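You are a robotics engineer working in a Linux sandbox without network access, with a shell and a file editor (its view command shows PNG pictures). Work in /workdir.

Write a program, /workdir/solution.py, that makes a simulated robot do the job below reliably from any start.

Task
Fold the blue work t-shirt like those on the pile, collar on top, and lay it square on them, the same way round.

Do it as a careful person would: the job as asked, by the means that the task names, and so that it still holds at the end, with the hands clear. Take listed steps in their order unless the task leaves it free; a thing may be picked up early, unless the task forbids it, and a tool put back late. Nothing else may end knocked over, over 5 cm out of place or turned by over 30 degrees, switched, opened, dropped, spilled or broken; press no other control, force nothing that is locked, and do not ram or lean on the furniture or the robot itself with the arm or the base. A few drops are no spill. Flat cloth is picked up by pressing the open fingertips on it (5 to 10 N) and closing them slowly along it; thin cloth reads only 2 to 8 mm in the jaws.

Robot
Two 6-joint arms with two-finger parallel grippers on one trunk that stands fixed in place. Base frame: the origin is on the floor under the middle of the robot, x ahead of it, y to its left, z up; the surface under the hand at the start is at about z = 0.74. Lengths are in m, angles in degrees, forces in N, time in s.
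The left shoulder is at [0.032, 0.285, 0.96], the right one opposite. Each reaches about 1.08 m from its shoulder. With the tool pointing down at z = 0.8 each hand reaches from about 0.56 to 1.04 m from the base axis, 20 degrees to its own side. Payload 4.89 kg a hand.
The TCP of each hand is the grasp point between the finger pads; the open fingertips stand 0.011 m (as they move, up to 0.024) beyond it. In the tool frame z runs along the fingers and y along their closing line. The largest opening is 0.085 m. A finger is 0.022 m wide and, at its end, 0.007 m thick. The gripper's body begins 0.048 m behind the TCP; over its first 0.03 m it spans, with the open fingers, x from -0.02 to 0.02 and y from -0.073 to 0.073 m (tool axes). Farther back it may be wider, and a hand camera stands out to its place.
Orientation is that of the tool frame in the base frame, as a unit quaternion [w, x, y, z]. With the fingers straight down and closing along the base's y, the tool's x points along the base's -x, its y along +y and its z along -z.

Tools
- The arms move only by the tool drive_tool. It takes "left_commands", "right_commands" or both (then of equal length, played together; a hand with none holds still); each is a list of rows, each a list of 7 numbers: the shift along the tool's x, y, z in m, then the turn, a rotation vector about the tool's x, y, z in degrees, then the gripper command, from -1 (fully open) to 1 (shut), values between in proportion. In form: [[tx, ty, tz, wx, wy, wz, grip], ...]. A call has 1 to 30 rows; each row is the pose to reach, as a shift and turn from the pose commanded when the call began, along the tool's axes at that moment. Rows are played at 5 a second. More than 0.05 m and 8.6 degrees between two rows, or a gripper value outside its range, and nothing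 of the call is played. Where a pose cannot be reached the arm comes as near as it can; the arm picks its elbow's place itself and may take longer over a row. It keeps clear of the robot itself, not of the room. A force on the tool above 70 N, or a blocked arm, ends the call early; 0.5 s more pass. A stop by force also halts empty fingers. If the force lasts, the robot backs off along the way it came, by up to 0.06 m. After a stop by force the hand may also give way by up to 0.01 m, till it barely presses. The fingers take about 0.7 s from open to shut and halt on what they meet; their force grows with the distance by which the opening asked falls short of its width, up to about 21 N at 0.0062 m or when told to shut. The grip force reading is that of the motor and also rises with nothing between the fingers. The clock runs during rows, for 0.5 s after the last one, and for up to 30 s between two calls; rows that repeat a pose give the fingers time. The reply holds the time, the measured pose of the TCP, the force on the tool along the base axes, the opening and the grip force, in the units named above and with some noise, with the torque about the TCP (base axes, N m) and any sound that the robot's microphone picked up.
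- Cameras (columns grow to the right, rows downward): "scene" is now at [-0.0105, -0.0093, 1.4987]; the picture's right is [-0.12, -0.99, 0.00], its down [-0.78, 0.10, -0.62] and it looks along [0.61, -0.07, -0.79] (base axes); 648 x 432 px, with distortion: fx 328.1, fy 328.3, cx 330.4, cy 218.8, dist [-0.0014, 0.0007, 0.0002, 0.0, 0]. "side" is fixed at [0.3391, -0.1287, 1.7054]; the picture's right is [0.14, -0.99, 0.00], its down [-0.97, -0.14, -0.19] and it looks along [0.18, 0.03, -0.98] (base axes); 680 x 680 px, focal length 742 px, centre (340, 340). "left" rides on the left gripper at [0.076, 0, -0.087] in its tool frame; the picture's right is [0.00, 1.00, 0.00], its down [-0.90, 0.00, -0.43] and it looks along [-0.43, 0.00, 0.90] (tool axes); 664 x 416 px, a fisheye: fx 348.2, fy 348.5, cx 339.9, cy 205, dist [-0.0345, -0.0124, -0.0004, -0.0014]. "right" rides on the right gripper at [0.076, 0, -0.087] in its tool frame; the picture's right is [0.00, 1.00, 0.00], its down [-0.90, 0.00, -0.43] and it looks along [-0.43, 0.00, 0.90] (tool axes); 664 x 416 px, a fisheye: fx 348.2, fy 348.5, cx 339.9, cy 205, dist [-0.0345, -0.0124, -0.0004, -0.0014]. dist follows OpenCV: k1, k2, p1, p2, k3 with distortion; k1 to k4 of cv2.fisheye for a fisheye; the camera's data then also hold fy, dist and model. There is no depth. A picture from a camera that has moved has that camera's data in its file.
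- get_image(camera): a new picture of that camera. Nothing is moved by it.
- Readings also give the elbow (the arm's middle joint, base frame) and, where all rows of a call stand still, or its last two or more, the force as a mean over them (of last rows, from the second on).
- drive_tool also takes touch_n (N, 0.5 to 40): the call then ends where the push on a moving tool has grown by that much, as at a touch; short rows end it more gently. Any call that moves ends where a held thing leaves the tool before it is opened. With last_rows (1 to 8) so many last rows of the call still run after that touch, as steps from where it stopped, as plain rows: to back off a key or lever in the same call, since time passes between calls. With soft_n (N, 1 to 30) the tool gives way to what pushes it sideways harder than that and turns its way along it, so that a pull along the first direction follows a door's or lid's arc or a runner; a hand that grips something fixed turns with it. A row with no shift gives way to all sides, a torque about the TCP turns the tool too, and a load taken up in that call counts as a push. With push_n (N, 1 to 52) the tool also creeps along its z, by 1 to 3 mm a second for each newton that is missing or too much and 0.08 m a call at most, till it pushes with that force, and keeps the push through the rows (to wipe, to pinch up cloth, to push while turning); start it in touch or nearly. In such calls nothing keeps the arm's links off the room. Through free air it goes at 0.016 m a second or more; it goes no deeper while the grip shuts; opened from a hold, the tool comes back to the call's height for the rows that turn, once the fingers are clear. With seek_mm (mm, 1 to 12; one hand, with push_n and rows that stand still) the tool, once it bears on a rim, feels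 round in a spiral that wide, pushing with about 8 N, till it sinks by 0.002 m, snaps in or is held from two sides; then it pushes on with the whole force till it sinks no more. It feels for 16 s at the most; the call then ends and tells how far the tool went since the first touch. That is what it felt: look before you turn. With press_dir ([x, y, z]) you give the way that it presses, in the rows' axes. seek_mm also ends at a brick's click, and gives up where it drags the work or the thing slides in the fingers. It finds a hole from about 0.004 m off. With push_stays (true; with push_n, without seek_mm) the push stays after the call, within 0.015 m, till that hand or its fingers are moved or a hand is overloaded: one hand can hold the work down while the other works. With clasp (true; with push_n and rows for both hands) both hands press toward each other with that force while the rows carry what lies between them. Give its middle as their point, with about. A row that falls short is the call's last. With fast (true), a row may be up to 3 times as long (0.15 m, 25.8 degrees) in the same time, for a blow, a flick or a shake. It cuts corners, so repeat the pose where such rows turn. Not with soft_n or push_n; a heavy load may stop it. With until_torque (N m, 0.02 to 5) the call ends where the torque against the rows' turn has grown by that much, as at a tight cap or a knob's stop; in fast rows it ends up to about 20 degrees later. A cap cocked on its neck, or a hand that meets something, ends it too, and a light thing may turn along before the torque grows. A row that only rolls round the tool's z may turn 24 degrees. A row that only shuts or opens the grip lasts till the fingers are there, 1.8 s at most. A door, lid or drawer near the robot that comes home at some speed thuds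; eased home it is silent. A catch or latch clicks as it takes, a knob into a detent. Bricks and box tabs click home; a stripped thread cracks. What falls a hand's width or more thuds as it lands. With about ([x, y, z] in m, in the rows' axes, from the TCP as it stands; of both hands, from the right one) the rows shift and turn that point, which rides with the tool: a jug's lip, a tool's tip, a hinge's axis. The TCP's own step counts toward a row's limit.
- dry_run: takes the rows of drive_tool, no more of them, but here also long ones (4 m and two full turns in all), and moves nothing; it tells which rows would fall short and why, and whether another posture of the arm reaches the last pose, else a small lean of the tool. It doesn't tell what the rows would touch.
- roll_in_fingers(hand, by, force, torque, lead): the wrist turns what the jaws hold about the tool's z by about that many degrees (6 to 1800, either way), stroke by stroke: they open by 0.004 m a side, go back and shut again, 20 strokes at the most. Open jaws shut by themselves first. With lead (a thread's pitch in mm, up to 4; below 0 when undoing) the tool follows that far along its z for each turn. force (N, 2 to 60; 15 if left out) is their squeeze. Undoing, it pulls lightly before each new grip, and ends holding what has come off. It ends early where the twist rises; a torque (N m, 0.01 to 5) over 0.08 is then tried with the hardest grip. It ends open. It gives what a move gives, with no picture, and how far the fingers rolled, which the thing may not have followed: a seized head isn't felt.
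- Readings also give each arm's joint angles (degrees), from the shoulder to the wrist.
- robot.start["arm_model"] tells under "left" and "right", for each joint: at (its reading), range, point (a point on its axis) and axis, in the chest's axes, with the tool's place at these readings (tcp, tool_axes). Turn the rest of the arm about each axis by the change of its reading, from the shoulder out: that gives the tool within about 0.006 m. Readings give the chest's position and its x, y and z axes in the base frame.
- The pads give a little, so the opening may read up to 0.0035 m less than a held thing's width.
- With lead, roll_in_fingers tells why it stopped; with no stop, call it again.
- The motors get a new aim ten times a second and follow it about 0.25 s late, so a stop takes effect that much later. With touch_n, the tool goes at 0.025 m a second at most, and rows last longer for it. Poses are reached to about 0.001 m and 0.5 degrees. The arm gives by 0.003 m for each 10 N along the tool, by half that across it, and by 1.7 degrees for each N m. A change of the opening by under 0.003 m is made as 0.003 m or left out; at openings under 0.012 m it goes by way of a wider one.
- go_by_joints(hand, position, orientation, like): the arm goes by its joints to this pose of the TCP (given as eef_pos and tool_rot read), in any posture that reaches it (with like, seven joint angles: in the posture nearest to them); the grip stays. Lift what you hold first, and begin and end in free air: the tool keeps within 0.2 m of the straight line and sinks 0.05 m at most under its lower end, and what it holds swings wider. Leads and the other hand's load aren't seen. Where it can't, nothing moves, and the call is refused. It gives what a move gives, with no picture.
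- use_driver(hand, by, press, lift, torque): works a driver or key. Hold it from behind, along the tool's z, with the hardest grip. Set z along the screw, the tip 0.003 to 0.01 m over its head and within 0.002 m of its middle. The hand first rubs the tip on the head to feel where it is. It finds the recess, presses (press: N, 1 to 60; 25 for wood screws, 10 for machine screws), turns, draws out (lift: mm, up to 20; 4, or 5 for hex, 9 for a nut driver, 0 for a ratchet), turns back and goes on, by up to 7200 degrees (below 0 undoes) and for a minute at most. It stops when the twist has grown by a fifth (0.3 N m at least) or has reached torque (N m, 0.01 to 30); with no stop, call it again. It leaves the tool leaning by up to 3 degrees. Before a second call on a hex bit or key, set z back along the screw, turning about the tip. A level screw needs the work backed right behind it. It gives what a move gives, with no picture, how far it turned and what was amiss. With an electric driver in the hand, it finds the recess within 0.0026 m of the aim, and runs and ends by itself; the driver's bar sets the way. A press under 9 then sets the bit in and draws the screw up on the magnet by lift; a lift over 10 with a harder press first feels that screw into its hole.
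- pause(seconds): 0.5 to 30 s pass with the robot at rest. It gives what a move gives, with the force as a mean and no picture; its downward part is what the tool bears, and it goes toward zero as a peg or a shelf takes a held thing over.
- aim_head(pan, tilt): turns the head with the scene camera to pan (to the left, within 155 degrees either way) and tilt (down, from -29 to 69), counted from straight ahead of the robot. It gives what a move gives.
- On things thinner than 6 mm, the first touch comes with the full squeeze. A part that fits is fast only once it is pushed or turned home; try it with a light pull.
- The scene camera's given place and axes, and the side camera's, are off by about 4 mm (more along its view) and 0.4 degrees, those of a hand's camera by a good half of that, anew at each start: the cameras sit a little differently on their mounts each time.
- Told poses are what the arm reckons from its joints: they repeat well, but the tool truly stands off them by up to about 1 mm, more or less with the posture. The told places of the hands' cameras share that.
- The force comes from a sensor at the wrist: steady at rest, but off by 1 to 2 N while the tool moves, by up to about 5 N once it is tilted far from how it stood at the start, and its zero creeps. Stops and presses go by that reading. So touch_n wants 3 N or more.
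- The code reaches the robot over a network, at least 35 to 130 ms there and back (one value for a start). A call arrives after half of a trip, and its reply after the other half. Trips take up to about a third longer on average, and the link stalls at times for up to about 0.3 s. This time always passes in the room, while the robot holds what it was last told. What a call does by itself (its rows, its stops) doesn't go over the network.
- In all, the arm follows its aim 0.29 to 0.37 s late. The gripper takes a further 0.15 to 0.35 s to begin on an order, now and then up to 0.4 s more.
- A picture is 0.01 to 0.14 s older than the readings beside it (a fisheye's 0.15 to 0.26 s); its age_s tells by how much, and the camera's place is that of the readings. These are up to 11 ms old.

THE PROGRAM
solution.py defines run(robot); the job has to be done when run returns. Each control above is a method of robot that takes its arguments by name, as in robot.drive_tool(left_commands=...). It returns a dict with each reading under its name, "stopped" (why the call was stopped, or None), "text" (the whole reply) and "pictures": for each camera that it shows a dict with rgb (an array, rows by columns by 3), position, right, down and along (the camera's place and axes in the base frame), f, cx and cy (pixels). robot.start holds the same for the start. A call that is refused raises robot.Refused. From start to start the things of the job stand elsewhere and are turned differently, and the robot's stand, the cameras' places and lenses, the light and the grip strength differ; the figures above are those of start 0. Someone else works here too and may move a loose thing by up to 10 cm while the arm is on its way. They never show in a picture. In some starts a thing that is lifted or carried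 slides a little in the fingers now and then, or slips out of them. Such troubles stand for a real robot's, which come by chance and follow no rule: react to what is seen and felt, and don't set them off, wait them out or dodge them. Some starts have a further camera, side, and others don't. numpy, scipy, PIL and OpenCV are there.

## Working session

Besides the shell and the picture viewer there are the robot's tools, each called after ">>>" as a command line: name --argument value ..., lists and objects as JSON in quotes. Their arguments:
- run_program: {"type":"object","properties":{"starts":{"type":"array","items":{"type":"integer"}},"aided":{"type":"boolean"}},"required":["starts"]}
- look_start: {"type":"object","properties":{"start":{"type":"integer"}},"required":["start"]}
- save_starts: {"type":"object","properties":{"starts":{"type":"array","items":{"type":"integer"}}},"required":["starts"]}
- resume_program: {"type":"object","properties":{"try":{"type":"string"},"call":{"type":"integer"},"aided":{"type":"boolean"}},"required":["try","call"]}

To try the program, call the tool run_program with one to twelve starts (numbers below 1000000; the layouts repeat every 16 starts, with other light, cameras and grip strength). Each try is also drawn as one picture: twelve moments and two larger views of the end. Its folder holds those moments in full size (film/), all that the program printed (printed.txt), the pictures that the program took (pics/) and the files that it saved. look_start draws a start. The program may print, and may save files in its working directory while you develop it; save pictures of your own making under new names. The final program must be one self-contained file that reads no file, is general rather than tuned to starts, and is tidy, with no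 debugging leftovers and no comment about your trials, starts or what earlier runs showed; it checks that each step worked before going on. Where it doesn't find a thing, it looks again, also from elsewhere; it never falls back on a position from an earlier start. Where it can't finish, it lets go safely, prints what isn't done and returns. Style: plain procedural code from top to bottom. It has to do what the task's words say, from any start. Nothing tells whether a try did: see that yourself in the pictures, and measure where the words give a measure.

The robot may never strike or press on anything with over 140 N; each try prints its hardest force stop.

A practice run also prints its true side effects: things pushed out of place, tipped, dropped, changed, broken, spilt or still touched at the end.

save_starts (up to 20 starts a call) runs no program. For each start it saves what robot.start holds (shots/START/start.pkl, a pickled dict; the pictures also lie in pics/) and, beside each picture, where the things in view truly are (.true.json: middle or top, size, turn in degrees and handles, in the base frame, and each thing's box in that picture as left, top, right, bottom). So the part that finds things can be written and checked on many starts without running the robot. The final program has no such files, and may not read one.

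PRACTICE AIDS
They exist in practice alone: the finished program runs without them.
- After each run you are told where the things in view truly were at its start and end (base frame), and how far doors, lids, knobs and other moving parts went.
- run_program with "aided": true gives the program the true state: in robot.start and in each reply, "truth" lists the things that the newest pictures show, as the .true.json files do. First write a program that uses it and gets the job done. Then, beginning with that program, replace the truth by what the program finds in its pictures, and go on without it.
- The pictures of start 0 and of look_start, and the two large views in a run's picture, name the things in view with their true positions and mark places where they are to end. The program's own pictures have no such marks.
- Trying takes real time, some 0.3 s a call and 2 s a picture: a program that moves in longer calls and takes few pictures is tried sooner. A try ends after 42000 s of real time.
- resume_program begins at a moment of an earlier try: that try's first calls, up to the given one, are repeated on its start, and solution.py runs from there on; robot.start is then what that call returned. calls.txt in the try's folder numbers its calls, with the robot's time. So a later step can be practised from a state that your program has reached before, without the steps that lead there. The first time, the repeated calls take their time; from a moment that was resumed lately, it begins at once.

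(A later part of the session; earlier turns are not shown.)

```bash
cd /workdir && cat dev/grip.py dev/spread.py
```

```text
# ---------------------------------------------------------------- taking hold of cloth

def near_limit():
    return max(S["bench"]["front"] + 0.03, 0.35)


def left_end(pile):
    return placed([FOLDED_WIDTH / 2, 0], pile)[1] + FOLDED_LENGTH / 2 * abs(heading(pile[2])[1])


def work_y(span):
    """Where along the bench something so wide lies clear of the pile and best in reach of both hands."""
    return float(max(min(0.0, S["bench"]["left"] - 0.05 - span / 2), left_end(S["pile"]) + 0.08 + span / 2))


def on_bench(xy):
    bench = S["bench"]
    d, axis = xy - S["pile"][:2], heading(S["pile"][2])
    pile = (np.abs(d @ axis - 0.03) < FOLDED_LENGTH / 2 + 0.06) & (np.abs(d @ leftward(axis) + 0.02) < FOLDED_WIDTH / 2 + 0.05)
    return (xy[..., 0] > bench["front"] - 0.1) & (xy[..., 0] < bench["back"] + 0.2) & (xy[..., 1] < bench["left"] + 0.05) & ~pile


def shirt_in(pic):
    """The shirt's patch on the bench (or None), the cells that the picture shows, and their tones."""
    cloth, seen, tone = lookup(pic, level(GRID, TABLE + 0.004))
    free = on_bench(GRID)
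    found = blobs(cloth & free, 0.004 / CELL ** 2)
    return (found[0] if found else None), seen & free, tone


def see_shirt(near):
    """The shirt on the bench as the head sees it."""
    for y in (near[1], near[1] + 0.4, near[1] - 0.4):
        pic = head_picture([near[0], y, TABLE])
        shirt, seen, tone = shirt_in(pic)
        if shirt is not None:
            S["dbgpic"] = pic  #dbg
            S["shirt"] = GRID[shirt].mean(0)
            return shirt, seen, tone
    raise Trouble("the shirt is not in sight")


def farthest(points, way, depth=0.012):
    along = points @ way
    return points[along > along.max() - depth].mean(0)


def touching(xy, R, width, up):
    """The TCP's place when the lowest point of the fingertips is so far above the bench at xy."""
    return at(xy, TABLE + up + 0.011 * abs(R[2, 0])) - R[:, 2] * fingertip(width)


def grasp_pose(hand, xy, yaw, leeway=90, either_way=True, lean=0):
    """The turn of the tool nearest to the wish with which the hand can put both fingertips on the bench at xy."""
    pan = bearing(xy - FOOT[hand][:2])
    options = [(abs(turn) + 2 * abs(tilt - lean), pan + wrap(yaw + turn - pan, 180 if either_way else 360), tilt)
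               for turn in range(-leeway, leeway + 1, 10) for tilt in range(-40, 41, 5)]
    for _, y, tilt in sorted(options):
        R = down(y, tilt)
        if all(reaches(hand, touching(xy, R, 0.04, up), R) for up in (0, 0.12)):
            return R
    return None


def hover(goals, width=0.045, up=0.12):
    """Bring open hands above their goals (place, turn), first rising clear of the cloth."""
    ways = {}
    for h, (xy, R) in goals.items():
        p0, R0 = pose(h)
        p = touching(xy, R, width, up)
        ways[h] = [(at(p0, max(p0[2], TABLE + 0.12)), R0, width), (p, R, width)]
    return move(ways, step=0.08, rest=1)


def pinch(goals, width=0.045):
    """Press the open fingertips on the cloth and close them along the bench."""
    if move({h: [(touching(xy, R, width, up), R, width) for up in (0.04, 0.008, 0.002, -0.001)] for h, (xy, R) in goals.items()}):
        return False
    if play({h: [(touching(xy, R, w, up), R, w) for w, up in ((0.6 * width, -0.001), (0.0, 0.0))] for h, (xy, R) in goals.items()}):
        set_jaws(goals, 0.0)
    return all(holds(h) for h in goals)


def close_look(hand, point, inward, corner):
    """Where the hand's camera finds an edge or a corner that was seen from afar: (place to pinch, inward) or None."""
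    pic = picture(hand)
    if not corner:
        ends = edge_scan(pic, between(*(point + 0.04 * inward + s * leftward(inward) for s in (-0.012, 0.012)), 7), -inward, reach=0.09)
        return (np.median(ends, 0) + 0.014 * inward, inward) if len(ends) > 2 else None
    steps = np.arange(-0.07, 0.07, 0.0015)
    area = point + np.stack(np.meshgrid(steps, steps, indexing="ij"), -1)
    found = blobs(lookup(pic, level(area, TABLE + 0.004))[0] & (np.linalg.norm(area - point, axis=-1) < corner + 0.015), 150)
    if not found:
        return None
    points = area[found[0]]
    end = farthest(points, -inward, 0.004)
    inward = unit(points[np.linalg.norm(points - end, axis=1) < 0.035].mean(0) - end)
    return (end + 0.018 * inward, inward) if np.linalg.norm(end - point) < corner else None


def take_hold(targets):
    """Pinch with each hand its target (point on the outline, inward, search radius for a corner or 0 for an edge)."""
    goals = {h: (t[0], grasp_pose(h, t[0], bearing(t[1]))) for h, t in targets.items()}
    if any(R is None for _, R in goals.values()):
        return False
    if any(S["jaw"][h] < 0.02 for h in targets):
        set_jaws(targets, 0.045)
    if hover(goals):
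        return False
    for h, target in targets.items():
        found = close_look(h, *target)
        note("target", h, *target, "->", *(found or ()))  #dbg
        if found is None:
            return False
        goals[h] = (found[0], grasp_pose(h, found[0], bearing(found[1])))
    return all(R is not None for _, R in goals.values()) and pinch(goals, 0.04)


def withdraw(hands):
    """Open, rise clear of the cloth and go aside."""
    if any(S["jaw"][h] < 0.02 for h in hands):
        set_jaws(hands, 0.045)
    move({h: [(at(pose(h)[0], max(pose(h)[0][2], TABLE + 0.16)), pose(h)[1]), park(h)] for h in hands}, step=0.08)


# ---------------------------------------------------------------- opening the shirt up

def hanging(hands):
    """How far the shirt hangs below the hands, and whether its print faces the robot."""
    top = np.mean([pose(h)[0] for h in hands], 0)
    pic = head_picture(top - UP * 0.3)
    ys = [pose(h)[0][1] for h in hands]
    y, depth = np.meshgrid(np.arange(min(ys) - 0.13, max(ys) + 0.13, 0.004), np.arange(0.0, top[2] - TABLE + 0.05, 0.004))
    cloth, seen, tone = lookup(pic, np.stack([0 * y + top[0], y, top[2] - depth], -1))
    found = blobs(cloth, 300)
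    if not found or not all(holds(h) for h in hands):
        return None, False
    note("hanging", float(depth[found[0]].max()), print_on(found[0], seen, tone).sum(), max(ys) - min(ys))  #dbg
    return float(depth[found[0]].max()), print_on(found[0], seen, tone).sum() > 40


def shake(hands, swing, times=2):
    poses = {h: pose(h) for h in hands}
    play({h: [(p + np.asarray(swing) * s, R, 0.0) for s in (1, 0) * times + (0,)] for h, (p, R) in poses.items()}, fast=True)


def first_grip():
    """Take a pointed lobe of the heap with the right hand, or any lobe with the hand that reaches it."""
    shirt, seen, _ = see_shirt(S["shirt"])
    R = grasp_pose("right", S["shirt"] + [0.0, -0.03], 0)
    if R is not None and not hover({"right": (S["shirt"] + [0.0, -0.03], R)}, 0.085, 0.26):
        close = shirt_in(picture("right"))
        if close[0] is not None:
            shirt, seen = close[:2]
    edge = outline(shirt)
    bend, blind = bends(edge), grown(~seen, 4)
    middle = box_of(edge)[0]
    tips = [k for k in np.flatnonzero(bend >= ndimage.maximum_filter1d(bend, 11, mode="wrap")) if not blind[cell_of(edge[k])]]
    tips.sort(key=lambda k: abs(wrap(bearing(edge[k] - middle) + 130)) + max(0, 60 - bend[k]))
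    note("tips", [(round(bearing(edge[k] - middle)), round(bend[k])) for k in tips])  #dbg
    for k in tips:
        inward = unit(edge[k - 6] + edge[(k + 6) % len(edge)] - 2 * edge[k])
        for hand in ("right", "left"):
            if edge[k][0] > S["bench"]["front"] + 0.01 and grasp_pose(hand, edge[k], bearing(inward)) is not None:
                if hand == "left":
                    withdraw(["right"])
                return take_hold({hand: (edge[k], inward, 0.02)})
    return False


def second_grip(hand):
    """Let the shirt hang from one hand, trail its lowest tip on the bench and take that with the other hand."""
    free, side = OTHER[hand], OUT[hand]
    x, y = max(near_limit() + 0.08, 0.55), work_y(0.7)
    p = pose(hand)[0]
    if S["jaw"][free] < 0.02:
        set_jaws([free], 0.045)
    move({hand: [spot(hand, at(p, max(p[2], 1.0))), spot(hand, [x, y + 0.1 * side, 1.3]), spot(hand, [x, y + 0.1 * side, 1.56])],
          free: [spot(free, at(pose(free)[0], 1.05)), park(free), park(free)]}, step=0.08)
    if S["shake"]:
        shake([hand], [0, 0, -0.13])
    depth, _ = hanging([hand])
    if depth is None:
        return False
    move({hand: [spot(hand, [x, y - 0.03 * side, TABLE + depth + 0.04]), spot(hand, [x, y + 0.3 * side, TABLE + depth - 0.22])]}, step=0.06)
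    for _ in range(2):
        points = GRID[see_shirt([x, y])[0]]
        points = points[np.abs(points[:, 0] - x) < 0.2]
        if take_hold({free: (farthest(points, np.array([0, -side])), np.array([0, side]), 0.045)}):
            S["newer"] = free
            return depth
        withdraw([free])
    return False


def lift_and_stretch(span, height=1.42):
    """Raise both hands before the head and draw them apart till the cloth between them is just taut."""
    x, y = max(near_limit(), 0.55), work_y(0.7)
    ends = {h: spot(h, [x, y + OUT[h] * 0.42, height]) for h in HANDS}
    starts = {h: pose(h)[0] for h in HANDS}
    goals = {h: np.array([x, y + OUT[h] * span / 2, height]) for h in HANDS}
    middle = {h: spot(h, at((starts[h] + goals[h]) / 2, max(1.1, max(p[2] for p in starts.values())))) for h in HANDS}
    lean = {h: max((ends[h][1], spot(h, goals[h])[1]), key=lambda R: R[2, 2]) for h in HANDS}
    move({h: [middle[h], (goals[h], lean[h])] for h in HANDS}, step=0.07, rest=1)
    if not all(holds(h) for h in HANDS):
        return False
    move({h: [(ends[h][0], lean[h])] for h in HANDS}, step=0.02, touch_n=3.0)
    slack = {h: (pose(h)[0] - [0, OUT[h] * 0.012, 0], lean[h], 0.0) for h in HANDS}
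    swing = [0] + ([1, 0, 1, 0, 0] if S["shake"] else [])
    play({h: [(p - [0.11 * s, 0, 0.03 * s], R, w) for s in swing] for h, (p, R, w) in slack.items()}, fast=True)
    return all(holds(h) for h in HANDS)


def lay_out(depth, for_folding):
    """Lower the shirt while drawing it away from the robot, so that it lies flat from the front of the bench on."""
    span = pose("left")[0][1] - pose("right")[0][1]
    right = work_y(span + 0.06) - span / 2 + 0.02
    if for_folding:
        right = min(max(-0.1, left_end(S["goal"]) + 0.15), S["bench"]["left"] - 0.04 - span)
    y = {"right": right, "left": right + span}
    x1 = min(near_limit() + depth + 0.03, S["bench"]["back"] - 0.1)
    while any(leaned(h, [x1, y[h], TABLE + 0.045], down(), 40) is None for h in HANDS):
        x1 -= 0.01
    x0 = near_limit()
    if for_folding:
        while x1 > S["bench"]["front"] + 0.4 and any(grasp_pose(h, np.array([x1 - 0.04, y[h]]), 90, 0) is None for h in HANDS):
            x1 -= 0.01
        x0 = max(x1 - depth - 0.04, 0.3)
    z0, z1 = TABLE + depth + 0.04, TABLE + max(0.035, depth - (x1 - x0) + 0.04)
    move({h: [spot(h, [x0 + (x1 - x0) * s, y[h], z0 + (z1 - z0) * s]) for s in np.linspace(0, 1, 4)] for h in HANDS}, step=0.06)
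    S["shirt"] = np.array([(x0 + x1) / 2, (y["left"] + y["right"]) / 2])


def feasible(targets):
    """Whether the hands can be at these targets together without crossing; a hand without a target stays."""
    poses = {}
    for h in HANDS:
        R = grasp_pose(h, targets[h][0], bearing(targets[h][1])) if h in targets else pose(h)[1]
        if R is None or (h in targets and targets[h][0][0] < S["bench"]["front"] + 0.005):
            return False
        poses[h] = (touching(targets[h][0], R, 0.045, 0.05), R) if h in targets else pose(h)
    line = poses["left"][0] - poses["right"][0]
    return line[1] > -0.25 * np.linalg.norm(line) and clearance(poses) > 0.015


def holds_by_collar(shirt, seen, tone, fit):
    """The holds that a found collar offers, the best first: (kind, targets)."""
    edge, blind = outline(shirt), grown(~seen, 2)
    bend = bends(edge, 7)
    toward, left = heading(fit[2]), leftward(heading(fit[2]))
    shoulders, hems = {}, {}
    for side in (1, -1):
        point = placed([side * 0.2, top_edge(0.2)], fit)
        k = np.argmin(np.linalg.norm(edge - point, axis=1))
        if np.linalg.norm(edge[k] - point) < 0.03 and not blind[cell_of(edge[k])]:
            shoulders[side] = (edge[k], -leftward(unit(edge[k - 5] - edge[(k + 5) % len(edge)])), 0)
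        point = placed([side * HALF_BODY, LENGTH], fit)
        close = np.linalg.norm(edge - point, axis=1) < 0.11
        k = np.argmax(np.where(close, edge @ (toward + side * left), -9))
        if holds("left") and np.linalg.norm(pose("left")[0][:2] - point) < 0.11:
            hems[side] = None
        elif close.any() and bend[k] > 50 and not blind[cell_of(edge[k])]:
            hems[side] = (edge[k], unit(edge[k - 8] + edge[(k + 8) % len(edge)] - 2 * edge[k]), 0.045)
    face_up = print_on(shirt, seen, tone).sum() > 40
    offers = [("side", {"right": shoulders[s], **({"left": hems[s]} if hems[s] else {})})
              for s in ((-1, 1) if face_up else (1, -1)) if s in shoulders and s in hems]
    if len(shoulders) == 2:
        offers += [("shoulders", {"left": shoulders[s], "right": shoulders[-s]}) for s in (1, -1)]
    return offers


def next_hold(kind):
    """Look at the laid shirt and choose where to hold it next: (kind of hold, targets of the hands that change)."""
    shirt, seen, tone = see_shirt(S["shirt"])
    points = GRID[shirt]
    both = all(holds(h) for h in HANDS)
    offers = []
    if both and kind == "shoulders":
        offers.append(("side", {"left": (farthest(points, heading(-145), 0.006), heading(40), 0.045)}))
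    collars = find_collars(shirt, seen)
    fits = [fit for score, fit in collars if score > 3.5]
    if both and kind == "side":
        toward = unit((pose("left")[0] - pose("right")[0])[:2])
        fits.append([*(pose("right")[0][:2] + 0.2 * leftward(toward) - 0.07 * toward), bearing(toward)])
    for fit in fits:
        offers += holds_by_collar(shirt, seen, tone, fit)
    if both:
        tip = (farthest(points, heading(180)), heading(0), 0.045)
        offers += [("any", {h: tip}) for h in (OTHER[S["newer"]], S["newer"])]
    chosen = next((offer for offer in offers if feasible(offer[1])), (None, None))
    note("collars", [round(float(c[0]), 1) for c in collars], "offers", [(o[0], list(o[1])) for o in offers], "chosen", chosen[0], chosen[1] and list(chosen[1]))  #dbg
    topview("laid", S["dbgpic"], [t[0] for t in (chosen[1] or {}).values()], [placed(both_halves(PATTERN), f) for f in fits[:1]])  #dbg
    return chosen


def spread_out(fresh):
    """Pass the shirt from hold to hold till it lies flat, print up, collar to the right; returns its fit."""
    kind = None
    for _ in range(S["rounds"]):
        span = None
        if not fresh and holds("left") == holds("right"):
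            kind, targets = next_hold(kind)
            if targets:
                if any(pose(h)[0][2] > TABLE + 0.1 and holds(h) for h in targets):
                    move({h: [spot(h, at(pose(h)[0], TABLE + 0.05))] for h in HANDS}, step=0.06)
                if not take_hold(targets):
                    withdraw([h for h in HANDS if not holds(h)])
                    kind = "any"
                S["newer"] = list(targets)[0]
            else:
                withdraw(HANDS)
        fresh = False
        if not any(holds(h) for h in HANDS) and not first_grip():
            withdraw(HANDS)
            continue
        if not all(holds(h) for h in HANDS):
            kind, span = "any", second_grip("left" if holds("left") else "right")
            if not span:
                continue
        apart = np.linalg.norm(pose("left")[0] - pose("right")[0])
        if not lift_and_stretch(min(span - 0.08, apart + 0.15) if span else apart - 0.03):
            continue
        depth, front = hanging(HANDS)
        if depth is None:
            continue
        apart = np.linalg.norm(pose("left")[0] - pose("right")[0])
        if abs(apart - {"side": 0.58, "shoulders": 0.41}.get(kind, 9)) > 0.06:
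            kind = "any"
        lay_out(depth, kind == "side" and front)
        if kind == "side" and front:
            toward = unit((pose("left")[0] - pose("right")[0])[:2])
            move({h: [spot(h, at(pose(h)[0], TABLE + 0.03))] for h in HANDS})
            fit = np.array([*(pose("right")[0][:2] + 0.2 * leftward(toward) - 0.07 * toward), bearing(toward)])
            set_jaws(HANDS, 0.045)
            return fit
    raise Trouble("the shirt could not be spread out")
```

```bash
cd /workdir && cat dev/fold.py; cat build.py; cat mock.py
```

```text
# ---------------------------------------------------------------- folding the sides under

def look_at_ends(fit, across, hands=HANDS):
    """Pictures of the collar end by the right hand and of the hem end by the left one."""
    goals = {}
    for h in hands:
        xy = placed([across, 0.05 if h == "right" else LENGTH - 0.03], fit)
        goals[h] = (xy, grasp_pose(h, xy, fit[2], 30))
    if any(R is None for _, R in goals.values()) or hover(goals, 0.04, 0.17):
        raise Trouble("the shirt's ends are out of reach")
    return {h: picture(h) for h in hands}


def collar_near(pic, fit):
    """The middle of the shirt's top, from a hand's picture."""
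    shirt, seen, _ = shirt_in(pic)
    collars = find_collars(shirt, seen) if shirt is not None else []
    note("close collars", [(round(float(s), 1), np.round(f, 3).tolist()) for s, f in collars], np.asarray(fit))  #dbg
    for score, found in collars:
        if score > 2.5 and np.linalg.norm(found[:2] - fit[:2]) < 0.13 and abs(wrap(found[2] - fit[2])) < 30:
            return found[:2]
    raise Trouble("the collar does not lie open")


def side_line(pic, fit, side, start, end):
    """The shirt's outer edge on one side between two lengths down from its top."""
    toward = heading(fit[2])
    return edge_line(edge_scan(pic, placed(between([0.06 * side, start], [0.06 * side, end]), fit), side * leftward(toward), reach=0.26), toward)


def hem_line(pic, fit, half):
    toward = heading(fit[2])
    return edge_line(edge_scan(pic, placed(between([-half, LENGTH - 0.13], [half, LENGTH - 0.13], 20), fit), toward, reach=0.26), leftward(toward))


def tuck_under(ends, outward):
    """Pinch both ends of a fold line, lift it till the side hangs free and lay it back over that side."""
    line = unit(ends["left"] - ends["right"])
    goals = {h: (ends[h], grasp_pose(h, ends[h], bearing(line), 0)) for h in HANDS}
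    if any(R is None for _, R in goals.values()):
        raise Trouble("a fold line is out of reach")
    if not pinch(goals, S["tuck_width"]):
        return False
    taut = (LENGTH - 0.05 - np.linalg.norm(ends["left"] - ends["right"])) / 2

    def held(h, out, up, stretch):
        p = touching(ends[h] + outward * out + line * OUT[h] * stretch, goals[h][1], 0.0, up)
        return p, (leaned(h, p, goals[h][1]) if up > 0.05 else goals[h][1])

    move({h: [held(h, -0.03, 0.04, taut), held(h, -0.23, 0.24, taut)] for h in HANDS}, rest=2)
    both = all(holds(h) for h in HANDS)
    move({h: [held(h, -0.035, 0.04, taut), held(h, -0.012, 0.012, taut - 0.004), held(h, -0.01, 0.005, taut - 0.006)] for h in HANDS}, step=0.035)
    wipe = S["wipe"]
    play({h: [(touching(ends[h] + outward * out + line * OUT[h] * (taut - 0.006), R, w, up), R, w)
              for out, up, w in [(-0.01, 0.005, 0.03)] + [(-0.01 + wipe * s, 0.007, 0.03) for s in (0.5, 1)] * (wipe > 0) + [(-0.01 + wipe, 0.04, 0.03)]]
          for h, (_, R) in goals.items()})
    return both


def fold_sides(fit):
    """Tuck the far side under and then the near one; returns the fit of the strip."""
    half = FOLDED_WIDTH / 2
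    pics = look_at_ends(fit, -0.03)
    top = collar_near(pics["right"], fit)
    fit = np.array([*top, fit[2]])
    hem = hem_line(pics["left"], fit, 0.16)
    corner = crossing(hem, side_line(pics["left"], fit, 1, LENGTH - 0.16, LENGTH - 0.05))
    fit[2] = bearing(corner - hem[1] * HALF_BODY - top)
    toward = heading(fit[2])
    note("flat", fit, "length", np.linalg.norm(corner - hem[1] * HALF_BODY - top), "skew", wrap(bearing(hem[1]) - fit[2] - 90), "corner", corner)  #dbg
    watch("flat", fit)  #dbg
    ends = {"right": placed([-half, top_edge(half) + 0.015], fit), "left": corner - hem[1] * (HALF_BODY + half) - toward * 0.014}
    if not tuck_under(ends, -leftward(toward)):
        raise Trouble("the far side slipped")

    pics = look_at_ends(fit, 0.03)
    top = collar_near(pics["right"], fit)
    fit = np.array([*top, fit[2]])
    hem = hem_line(pics["left"], fit, 0.1)
    far_top = crossing(side_line(pics["right"], fit, -1, 0.07, 0.16), (placed([0, 0.045], fit), leftward(toward)))
    far_hem = crossing(side_line(pics["left"], fit, -1, LENGTH - 0.16, LENGTH - 0.05), hem)
    note("half", fit, "far top", (far_top - top) @ leftward(toward), "length", (far_hem - top) @ toward)  #dbg
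    watch("half", fit)  #dbg
    ends = {"right": (far_top + leftward(toward) * FOLDED_WIDTH + placed([half, 0.045], fit)) / 2,
            "left": far_hem + hem[1] * FOLDED_WIDTH - toward * 0.014}
    if not tuck_under(ends, leftward(toward)):
        raise Trouble("the near side slipped")
    return fit


def watch(name, fit=None):  #dbg
    topview(name, head_picture(at(S["shirt"] if fit is None else placed([0, 0.3], fit), TABLE)), lines=[] if fit is None else [placed(both_halves(PATTERN), fit)])  #dbg
    if "side" in S["robot"].start["pictures"]: S["robot"].get_image(camera="side")  #dbg


# ---------------------------------------------------------------- the pile

def measure_pile(guess):
    """The pile's middle and the bearing of its collar end, from the right hand's camera above it."""
    fit = np.array(guess, float)
    for attempt in range(3):
        move({"right": [spot("right", at(pose("right")[0], max(pose("right")[0][2], TABLE + 0.2)), fit[2]),
                        (*spot("right", at(placed([0, -0.07], fit), PILE_TOP + 0.38), fit[2]), 0.085)]}, step=0.08, rest=1)
        pic = picture("right")
        axis = heading(fit[2])
        try:
            sides = [edge_line(edge_scan(pic, placed(between([0.02 * s, -0.13], [0.02 * s, 0.08]), fit), s * leftward(axis), PILE_TOP - 0.01, 0.28), axis) for s in (1, -1)]
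            near = edge_line(edge_scan(pic, placed(between([-0.1, -0.05], [0.1, -0.05]), fit), -axis, PILE_TOP - 0.01, 0.28), leftward(axis))
        except Trouble:
            continue
        axis = unit(sides[0][1] + sides[1][1] - leftward(near[1]))
        corners = [crossing(side, near) for side in sides]
        found = np.array([*(np.mean(corners, 0) + axis * FOLDED_LENGTH / 2), bearing(axis)])
        note("pile seen", found, np.linalg.norm(corners[0] - corners[1]), S.get("piletruth"))  #dbg
        if np.linalg.norm(found[:2] - fit[:2]) < 0.03:
            return found
        fit = found
    raise Trouble("the pile cannot be made out")


def slide_pile(goal, tilt):
    """Push the pile sideways to the goal with both open fingertips against its foot."""
    start = S["pile"]
    side = -np.sign((goal[:2] - start[:2]) @ leftward(heading(start[2])))

    def finger(fit, gap, up):
        R = down(fit[2] - 90 * side, tilt)
        return touching(placed([side * (FOLDED_WIDTH / 2 + 0.011 + gap), 0], fit), R, 0.08, up), R, 0.08

    move({"right": [(at(pose("right")[0], TABLE + 0.2), pose("right")[1]), finger(start, 0.04, 0.16), finger(start, 0.04, 0.05)]}, step=0.07)
    move({"right": [finger(start, 0.04, 0.006), finger(start, 0.005, 0.006)] + [finger(start + (goal - start) * s, 0, 0.006) for s in (0.25, 0.5, 0.75, 1)]}, step=0.02)
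    move({"right": [finger(goal, 0.04, 0.008), finger(goal, 0.05, 0.16)]})
    S["pile"] = measure_pile(goal)


def drape_ways(pile, grips):
    """Both hands' waypoints that lay the hem on the pile, turn at its near edge and lay the front over it."""
    ways = {}
    for h, (across, down_from_top) in grips.items():
        top, hem, near = FOLDED_LENGTH - down_from_top, LENGTH - FOLDED_LENGTH, -FOLDED_LENGTH / 2
        path = [(near + hem + 0.025, top + hem + 0.025), (near + hem / 2, top + hem / 2), (near - S["turn_at"], top - 0.005), (near + top / 2, top / 2),
                (near + top - 0.04, 0.05), (near + top, 0.016)]
        ways[h] = []
        for along, up in path:
            p = at(placed([across, along], pile), PILE_TOP + up + 0.022)
            R = leaned(h, p, down(pile[2]), 100 if up > 0.1 else 40, PILE_TOP + 0.01)
            if R is None:
                return None
            ways[h].append((p, R))
    return ways


def pile_in_reach(pile):
    """The nearest place to the left at which both hands can drape the shirt on the pile."""
    for shift in np.arange(0, 0.7, 0.02):
        turn = np.clip(5 - pile[2], 0, 120 * shift)
        goal = pile + [0, shift + 0.02 * (shift > 0), turn]
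        if drape_ways(goal, {h: (OUT[h] * 0.11, 0.045) for h in HANDS}):
            return goal
    raise Trouble("the pile is out of reach")


def shoulder_grips(fit):
    """Where to pinch both shoulders through the folded sides: goals, each grip as (across, down from the top), the fit."""
    pic = look_at_ends(fit, 0.0, ["right"])["right"]
    fit = np.array([*collar_near(pic, fit), fit[2]])
    toward = heading(fit[2])
    width, inset, length, turn = S["final"]
    goals, grips = {}, {}
    for h, side in (("left", -1), ("right", 1)):
        edge = crossing(side_line(pic, fit, side, 0.07, 0.16), (placed([0, length], fit), leftward(toward)))
        xy = edge - side * leftward(toward) * inset
        goals[h] = (xy, grasp_pose(h, xy, fit[2] + 180 + turn * OUT[h], 40, False, 15 * OUT[h]))
        grips[h] = (-(xy - fit[:2]) @ leftward(toward), length)
    note("strip", fit, grips)  #dbg
    if any(R is None for _, R in goals.values()):
        raise Trouble("a shoulder is out of reach")
    middle = (grips["left"][0] + grips["right"][0]) / 2
    return goals, {h: (a - middle, d) for h, (a, d) in grips.items()}, fit


def lay_on_pile(goals, grips, fit):
    ways = drape_ways(S["pile"], grips)
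    if ways is None:
        raise Trouble("the pile is out of reach")
    width = S["final"][0]
    hover({"right": goals["right"]}, width, 0.08)
    hover({"left": goals["left"]}, width, 0.08)
    if not pinch(goals, width):
        raise Trouble("a shoulder was missed")
    start = np.mean([pose(h)[0] for h in HANDS], 0)
    end = np.mean([ways[h][0][0] for h in HANDS], 0) + [0, 0, 0.03]
    above = at((start[:2] + heading(fit[2]) * 0.25) * [0, 1] + [min(start[0], 0.62), 0], end[2])
    first = wrap(fit[2] + 180)
    stops = [(start + (above - start) * s, first + (S["pile"][2] - first) * t) for s, t in ((0.1, 0), (0.4, 0.1), (0.7, 0.45), (1, 0.8))]
    stops += [((above + end) / 2, S["pile"][2]), (end, S["pile"][2])]
    move({h: [spot(h, p + at(leftward(heading(yaw)), 0) * grips[h][0], yaw + S["final"][3] * OUT[h] * (k < 2), 20) for k, (p, yaw) in enumerate(stops)] for h in HANDS}, rest=5)
    head_picture(end - UP * 0.35)  #dbg
    if not all(holds(h) for h in HANDS):
        raise Trouble("a shoulder slipped")
    move({h: ways[h][:3] for h in HANDS}, step=0.035)
    head_picture(at(S["pile"], 0.85)); S["robot"].get_image(camera="side") if "side" in S["robot"].start["pictures"] else 0  #dbg
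    move({h: ways[h][3:] for h in HANDS}, step=0.035)
    head_picture(at(S["pile"], 0.85)); S["robot"].get_image(camera="side") if "side" in S["robot"].start["pictures"] else 0  #dbg
    set_jaws(HANDS, 0.04)
    move({h: [(pose(h)[0] - pose(h)[1][:, 2] * 0.1, pose(h)[1])] for h in HANDS})
    withdraw(["left"])


def run(robot):
    begin(robot)
    seed = int(robot.start["pictures"]["scene"]["f"] * 1000)
    k = VARIANT[which(robot)]
    S.update(shake=k % 2, rounds=5, tuck_width=(0.04, 0.03)[k // 2 % 2], wipe=(0, 0.03)[k // 4 % 2], turn_at=0.0,
             final=[(0.04, 0.016, 0.047, 0), (0.06, 0.026, 0.055, 0), (0.05, 0.03, 0.06, 40)][k % 3])
    note("variant", k, {a: S[a] for a in ("shake", "tuck_width", "wipe", "final")})
    try:
        S["shirt"] = survey()
        S["goal"] = pile_in_reach(S["pile"])
        note("pile goal", S["goal"])
        fit = fold_sides(spread_out(True))
        withdraw(["left"])
        strip = shoulder_grips(fit)
        home = S["pile"] = measure_pile(S["pile"])
        watch("strip", fit)
        goal = pile_in_reach(home)
        if goal[1] > home[1]:
            slide_pile(goal, 0)
        lay_on_pile(*strip)
        S["pile"] = measure_pile(S["pile"])
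        if goal[1] > home[1]:
            slide_pile(home, 25)
        withdraw(HANDS)
        S["shirt"] = home
        watch("end")
    except Trouble as trouble:
        note("TROUBLE", trouble)
        print(trouble)
        withdraw(HANDS)
        watch("trouble")


def which(robot):
    c = robot.start["truth"][0]["centre"]
    L = [(0.54,-0.075),(0.53,0.131),(0.553,0.116),(0.806,0.199),(0.699,0.151),(0.486,0.077),(0.563,0.177),(0.563,-0.425),(0.531,0.072),(0.567,-0.054),(0.629,0.141),(0.591,0.018),(0.705,0.064),(0.548,-0.001),(0.704,-0.127),(0.524,0.122)]
    return int(np.argmin([np.hypot(c[0]-a, c[1]-b) for a, b in L]))

VARIANT = {0: 0, 1: 1, 2: 2, 3: 3, 5: 4, 6: 5, 7: 6, 8: 7, 9: 8, 11: 9, 13: 10, 14: 11, 4: 0, 10: 1, 12: 2, 15: 6}
import sys,ast,builtins,symtable
src=''.join(open('dev/'+f+'.py').read() for f in sys.argv[1:])
open('solution.py','w').write(src)
top=symtable.symtable(src,'solution.py','exec')
known={s.get_name() for s in top.get_symbols() if s.is_assigned() or s.is_imported() or s.is_namespace()}|set(dir(builtins))
used=set()
def walk(t):
    for s in t.get_symbols():
        if s.is_global() and s.is_referenced():
            used.add(s.get_name())
            if s.get_name() not in known: print('UNDEFINED',s.get_name(),'in',t.get_name())
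    for c in t.get_children(): walk(c)
walk(top)
print('unused:',sorted(n for n in known-set(dir(builtins))-used-{'run'}))
"""Kinematic stand-in for the robot: catches coding and sign errors only."""
import pickle, sys, os, copy, numpy as np, cv2
from scipy.spatial.transform import Rotation
G={}
exec(open('/workdir/solution.py').read(),G)
T=0.74
PILES={0:(0.542,-0.512,-89),1:(0.465,-0.241,-71),2:(0.532,-0.461,-87),3:(0.775,-0.39,-92),4:(0.81,-0.41,-75),5:(0.538,-0.479,-95),6:(0.538,-0.295,-103),7:(0.562,-0.878,-107),8:(0.42,-0.468,-83),9:(0.607,-0.564,-104),10:(0.64,-0.262,-100),11:(0.626,-0.464,-73),12:(0.745,-0.48,-82),13:(0.592,-0.432,-77),14:(0.727,-0.581,-73),15:(0.574,-0.375,-77)}
class Refused(Exception): pass
def inpoly(poly,xy):
    res=0.001; lo=poly.min(0)-0.01; n=((poly.max(0)+0.01-lo)/res).astype(int)+1
    m=np.zeros((n[1],n[0]),'u1'); cv2.fillPoly(m,[np.round((poly-lo)/res*16).astype(np.int32)],1,shift=4)
    ij=np.round((np.nan_to_num(xy,nan=99)-lo)/res).clip(-1,1e6).astype(int); ok=(ij>=0).all(-1)&(ij<n).all(-1)
    out=np.zeros(xy.shape[:-1],bool); out[ok]=m[ij[ok][:,1],ij[ok][:,0]]>0
    return out
class Mock:
    Refused=Refused
    def __init__(s,k):
        s.start=pickle.load(open(f'/workdir/shots/{k}/start.pkl','rb'))
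        import json,glob
        th=[t for f in sorted(glob.glob(f'/workdir/shots/{k}/pics/*.true.json')) for t in json.load(open(f))['things']]
        s.start['truth']=[t for t in th if t['name'].startswith('blue')][:1]
        piles=[t for t in th if t['name'].startswith('folded')]
        s.pile=np.array(PILES[k])+[0,0,90]
        s.heap=np.array(s.start['truth'][0]['centre'][:2])
        s.t=0; s.P={}; s.w={h:0.085 for h in ('left','right')}
        for h in s.w:
            w,x,y,z=s.start[h+'_tool_rot']; s.P[h]=(np.array(s.start[h+'_eef_pos']),Rotation.from_quat([x,y,z,w]).as_matrix())
        s.cams=copy.deepcopy(s.start['pictures']); s.gaze=s.start['head pan, tilt']
        a=np.linspace(0,2*np.pi,40,endpoint=False); r=0.11+0.03*np.abs(np.sin(2.5*a))**3
        s.polys=[s.heap+np.stack([r*np.cos(a),r*np.sin(a)],-1)]; s.prints=[]
        s.hook=None; s.calls=0; s.minclear=9
    def reply(s,pics={}):
        r={'stopped':None,'time_s':s.t,'text':'','pictures':pics,'truth':s.start['truth']}
        for h,(p,R) in s.P.items():
            x,y,z,w=Rotation.from_matrix(R).as_quat()
            r.update({h+'_eef_pos':p.copy(),h+'_tool_rot':[w,x,y,z],h+'_grip_width':max(s.w[h],0.003),h+'_wrist_force':[0,0,0]})
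        return r
    def drive_tool(s,left_commands=None,right_commands=None,fast=False,touch_n=None,**k):
        cm={h:c for h,c in (('left',left_commands),('right',right_commands)) if c}
        assert len({len(c) for c in cm.values()})==1
        n=len(next(iter(cm.values()))); assert 1<=n<=30
        P0=dict(s.P); lim=3 if fast else 1
        for i in range(n):
            for h,c in cm.items():
                p0,R0=P0[h]; p=p0+R0@np.array(c[i][:3]); R=R0@Rotation.from_rotvec(c[i][3:6],degrees=True).as_matrix()
                d=np.linalg.norm(p-s.P[h][0]); a=np.degrees(Rotation.from_matrix(s.P[h][1].T@R).magnitude())
                roll=abs(Rotation.from_matrix(s.P[h][1].T@R).as_rotvec(degrees=True)[2])
                if d>0.05*lim or a>8.6*lim: raise Refused(f'row {i} {h} {d:.3f} {a:.1f}')
                s.P[h]=(p,R); s.w[h]=(1-c[i][6])/2*0.085
                po=G['posture'](h,p,R)
                if po['span']>0.815 or po['span']<0.17 or abs(po['roll'])>178: print('   !! reach',h,p.round(3),round(po['span'],3),round(po['roll']),s.where())
            cl=G['clearance'](s.P,max(s.w.values()))
            if cl<0.0: print('   !! clearance',round(cl,3),s.P['left'][0].round(3),s.P['right'][0].round(3),s.where())
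            s.t+=0.2
            if s.hook: s.hook(s)
            if touch_n and np.linalg.norm(s.P['left'][0]-s.P['right'][0])>s.span+0.024: break
        s.t+=0.6; s.calls+=1
        return s.reply()
    def where(s):
        import inspect
        return '>'.join(f.function for f in inspect.stack()[::-1] if f.filename=='<string>')
    def aim_head(s,pan,tilt):
        s.gaze=(pan,tilt); s.t+=0.8; return s.reply()
    def pause(s,seconds): s.t+=seconds; return s.reply()
    def get_image(s,camera):
        c=dict(s.cams[camera])
        if camera=='scene':
            pan,tilt=np.radians(s.gaze); al=np.array([np.cos(pan)*np.cos(tilt),np.sin(pan)*np.cos(tilt),-np.sin(tilt)]); ri=np.array([np.sin(pan),-np.cos(pan),0])
            c.update(along=al,right=ri,down=np.cross(al,ri))
        elif camera in s.P:
            p,R=s.P[camera]; c.update(position=p+R@[0.076,0,-0.087],right=R@[0,1,0],down=R@[-0.903,0,-0.43],along=R@[-0.43,0,0.903])
        H,W=c['rgb'].shape[:2]; d=G['rays'](c,*np.meshgrid(np.arange(W,dtype=float),np.arange(H,dtype=float))); o=c['position']
        def hit(z):
            t=(z-o[2])/d[...,2]; t[t<0]=np.nan; return (o+t[...,None]*d)[...,:2]
        im=np.zeros((H,W,3),'u1'); im[:]=(90,90,85); xy=hit(T+0.003); b=s.bench
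        im[(xy[...,0]>b['front'])&(xy[...,0]<b['back'])&(xy[...,1]<b['left'])&(xy[...,1]>b.get('right',-1.3))]=(150,145,115)
        blue=(40,52,90)
        high=[h for h in s.P if s.w[h]<0.01 and s.P[h][0][2]>1.3]
        if not high:
            for p in s.polys: im[inpoly(p,xy)]=blue
            for p,col in s.prints: im[inpoly(p,xy)]=col
        for z in (0.745,0.76,0.772):
            xy=hit(z); pl=G['placed']; im[inpoly(pl([(-.143,-.186),(.143,-.186),(.143,.16),(.075,.186),(0,.165),(-.075,.186),(-.143,.16)],s.pile),xy)]=blue
        im[inpoly(pl([(-.06,-.06),(.06,-.06),(.06,-.03),(-.06,-.03)],s.pile),xy)]=(190,190,190)
        im[inpoly(pl([(-.01,-.02),(.01,-.02),(.01,.03),(-.01,.03)],s.pile),xy)]=(200,160,40)
        if high:
            ps=np.array([s.P[h][0] for h in high]); x=ps[:,0].mean(); t=(x-o[0])/d[...,0]; q=(o+t[...,None]*d)[...,1:]
            y0,y1,z=ps[:,1].min()-0.04,ps[:,1].max()+0.04,ps[:,2].mean()
            im[inpoly(np.array([(y0,z),(y1,z),(y1,z-s.depth),(y0,z-s.depth)]),q)]=blue
            ym=(y0+y1)/2
            im[inpoly(np.array([(ym-.03,z-.2),(ym+.03,z-.2),(ym+.03,z-.26),(ym-.03,z-.26)]),q)]=(190,190,190)
        c['rgb']=im; s.t+=0.2
        return s.reply({camera:c})
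def shirt(fit,keep=(-9,9),face=True):
    P=G['both_halves'](G['PATTERN']); P=G['along_line'](P,0.002); P[:,0]=P[:,0].clip(*keep)
    return [G['placed'](P,fit)],[(G['placed']([(-.06,.21),(.06,.21),(.06,.24),(-.06,.24)],fit),(190,190,190))]*face
def wrapf(name,before=None,after=None):
    f=G[name]
    def g(*a,**k):
        if before: before(*a)
        r=f(*a,**k)
        if after: after(r,*a)
        return r
    G[name]=g
    return f
def trial(k):
    os.makedirs(f'/tmp/mock{k}',exist_ok=True); os.chdir(f'/tmp/mock{k}'); os.system('rm -f *')
    m=Mock(k); S=G['S']; G['begin'](m); real=m.start['pictures']
    G['bench_edges'](G['picture']('scene',m.start),m.heap); m.bench={'left':0.8,**S['bench']}
    m.depth=0.7; m.span=0.7; st={'lay':0,'tuck':0}; old={}
    def trail(r,hands):
        if len(hands)==1:
            p=m.P[hands[0]][0]; s=G['OUT'][hands[0]]
            m.polys=[np.array([(p[0],p[1]-s*0.12),(p[0]+.05,p[1]),(p[0]+.05,p[1]+s*.2),(p[0]-.05,p[1]+s*.2),(p[0]-.05,p[1])])]; m.prints=[]
    def laid(r,depth,ff):
        L,R=m.P['left'][0][:2],m.P['right'][0][:2]; tw=G['unit'](L-R); lw=G['leftward'](tw)
        if st['lay']==0:   # a diagonal hold: left on the hem corner, right on the sleeve
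            fit=np.array([0,0,G['bearing'](tw)+(-40)]); fit[:2]=L-G['placed']([0.21,0.63],fit); fit=np.array([0,0,G['bearing'](tw)-10]); fit[:2]=L-G['placed']([-0.21,0.63],fit)
        else:
            fit=np.array([*(R+0.2*lw-0.07*tw),G['bearing'](tw)])
        m.fit=fit; m.polys,m.prints=shirt(fit); st['lay']+=1; m.span=0.57; m.depth=0.56
        print('  laid',L.round(3),R.round(3),ff,'t',round(m.t))
    def tucked(r,ends,out):
        st['tuck']+=1; m.polys,m.prints=shirt(m.fit,(-.143,9) if st['tuck']==1 else (-.143,.143))
        tw=G['heading'](m.fit[2]); print('  tuck',{h:np.round([(e-m.fit[:2])@G['leftward'](tw),(e-m.fit[:2])@tw],3).tolist() for h,e in ends.items()},'t',round(m.t))
    def slid(goal,tilt): print('  slide',S['pile'].round(3),goal.round(3)); m.pile=goal.copy()
    def draped(goals,grips,fit): print('  drape',grips,S['pile'].round(3),m.pile.round(3),'t',round(m.t)); m.polys=[]; m.prints=[]
    for n,b,a in (('hanging',None,trail),('lay_out',None,laid),('tuck_under',None,tucked),('slide_pile',slid,None),('lay_on_pile',draped,None)):
        if n in G: old[n]=wrapf(n,b,a)
    m.start['pictures']={c:m.get_image(c)['pictures'][c] for c in ('scene','left','right')}
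    print('== layout',k,m.pile,m.bench)
    try: G['run'](m)
    finally: G.update(old)
    print('  end t',round(m.t),'calls',m.calls)
if __name__=='__main__':
    for k in sys.argv[1:]: trial(int(k))
```

```bash
cd /workdir && ls runs | tail -30 && cat laid.py holds.py mont.py && ls runs/011_start0 | head -80
```

```text
007_start8
007_start9
008_start0
008_start1
008_start10
008_start14
008_start3
008_start4
008_start7
008_start8
009_start0
009_start14
009_start2
009_start9
010_start0
010_start14
010_start2
010_start9
011_start0
011_start1
011_start11
011_start13
011_start14
011_start15
011_start2
011_start3
011_start5
011_start6
011_start8
011_start9
import sys,glob,cv2,numpy as np,os
run=sys.argv[1]; ks=sys.argv[2:]
rows=[]
for k in ks:
    ims=[]
    for f in sorted(glob.glob(f'runs/{run}_start{k}/d*.png'))[:6]:
        im=cv2.imread(f)[30:380,110:520]; im=cv2.resize(im,None,fx=0.8,fy=0.8,interpolation=cv2.INTER_AREA)
        im=np.clip(im.astype(float)*1.35,0,255).astype('u1')
        cv2.putText(im,k+' '+os.path.basename(f)[:-4],(5,18),0,0.6,(0,0,255),2); ims.append(im)
    while len(ims)<6: ims.append(ims[0]*0)
    rows.append(np.hstack(ims))
cv2.imwrite('v/m0.png',np.vstack(rows))
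import glob,re,sys,numpy as np
run=sys.argv[1]
for k in sys.argv[2:]:
    L=open(f'runs/{run}_start{k}/log.txt').read().split('\n'); hands=None; c=None; out=[]
    for i,l in enumerate(L):
        if l.startswith('t='):
            m=re.findall(r'[lr] \[([^\]]*)\]',l); t=l.split()[0]
            if len(m)==2: hands=[np.array(x.split(),float) for x in m]
        if 'truth' in l and '[[' in l:
            m=re.search(r'(\[\[.*\]\]) (\[[^\]]*\])',l)
            if m: c=np.array(eval(m.group(1))+[eval(m.group(2))])
        if l.startswith('hanging'):
            names=['H1','H2','Sa','Sb','N']; d=[np.linalg.norm(c-h,axis=1) for h in hands]; w=l.split()
            out.append(t[2:]+' '+'/'.join(f'{names[x.argmin()]}{x.min()*100:.0f}' if x.min()<0.3 else '-' for x in d)+f' d{w[1]} p{w[2]} s{w[3]}')
    print(k,' | '.join(out))
import sys,glob,cv2,numpy as np,os
def mont(files,out,cols=3,w=640):
    ims=[]
    for f in files:
        im=cv2.imread(f); s=w/im.shape[1]; im=cv2.resize(im,None,fx=s,fy=s,interpolation=cv2.INTER_AREA if s<1 else cv2.INTER_CUBIC)
        cv2.putText(im,os.path.basename(f)[:-4],(5,18),0,0.6,(0,0,255),2); ims.append(im)
    rows=[]
    for a in range(0,len(ims),cols):
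        r=ims[a:a+cols]; h=max(i.shape[0] for i in r)
        row=np.zeros((h,w*cols,3),'u1')
        for k,i in enumerate(r): row[:i.shape[0],k*w:k*w+i.shape[1]]=i[:,:w]
        rows.append(row)
    cv2.imwrite(out,np.vstack(rows))
if __name__=='__main__':
    cols=int(sys.argv[1]); w=int(sys.argv[2]); mont(sys.argv[3:],'v/m0.png',cols,w)
calls.txt
d001_laid.png
d002_laid.png
d003_laid.png
d004_flat.png
d005_half.png
d006_strip.png
d007_trouble.png
film
film.png
log.txt
p001_scene.pkl
p002_left.pkl
p003_right.pkl
p004_scene.pkl
p005_scene.pkl
p006_right.pkl
p007_scene.pkl
p008_right.pkl
p009_right.pkl
p010_scene.pkl
p011_scene.pkl
p012_left.pkl
p013_scene.pkl
p014_scene.pkl
p015_right.pkl
p016_scene.pkl
p017_scene.pkl
p018_left.pkl
p019_scene.pkl
p020_scene.pkl
p021_right.pkl
p022_left.pkl
p023_scene.pkl
p024_left.pkl
p025_right.pkl
p026_scene.pkl
p027_left.pkl
p028_right.pkl
p029_scene.pkl
p030_right.pkl
p031_right.pkl
p032_right.pkl
p033_scene.pkl
p034_right.pkl
p035_right.pkl
p036_right.pkl
p037_scene.pkl
pics
printed.txt
solution.py
```

```bash
cd /workdir && python3 laid.py 011 0 2 5 6 && ls v
```

```text
m0.png
m1.png
```

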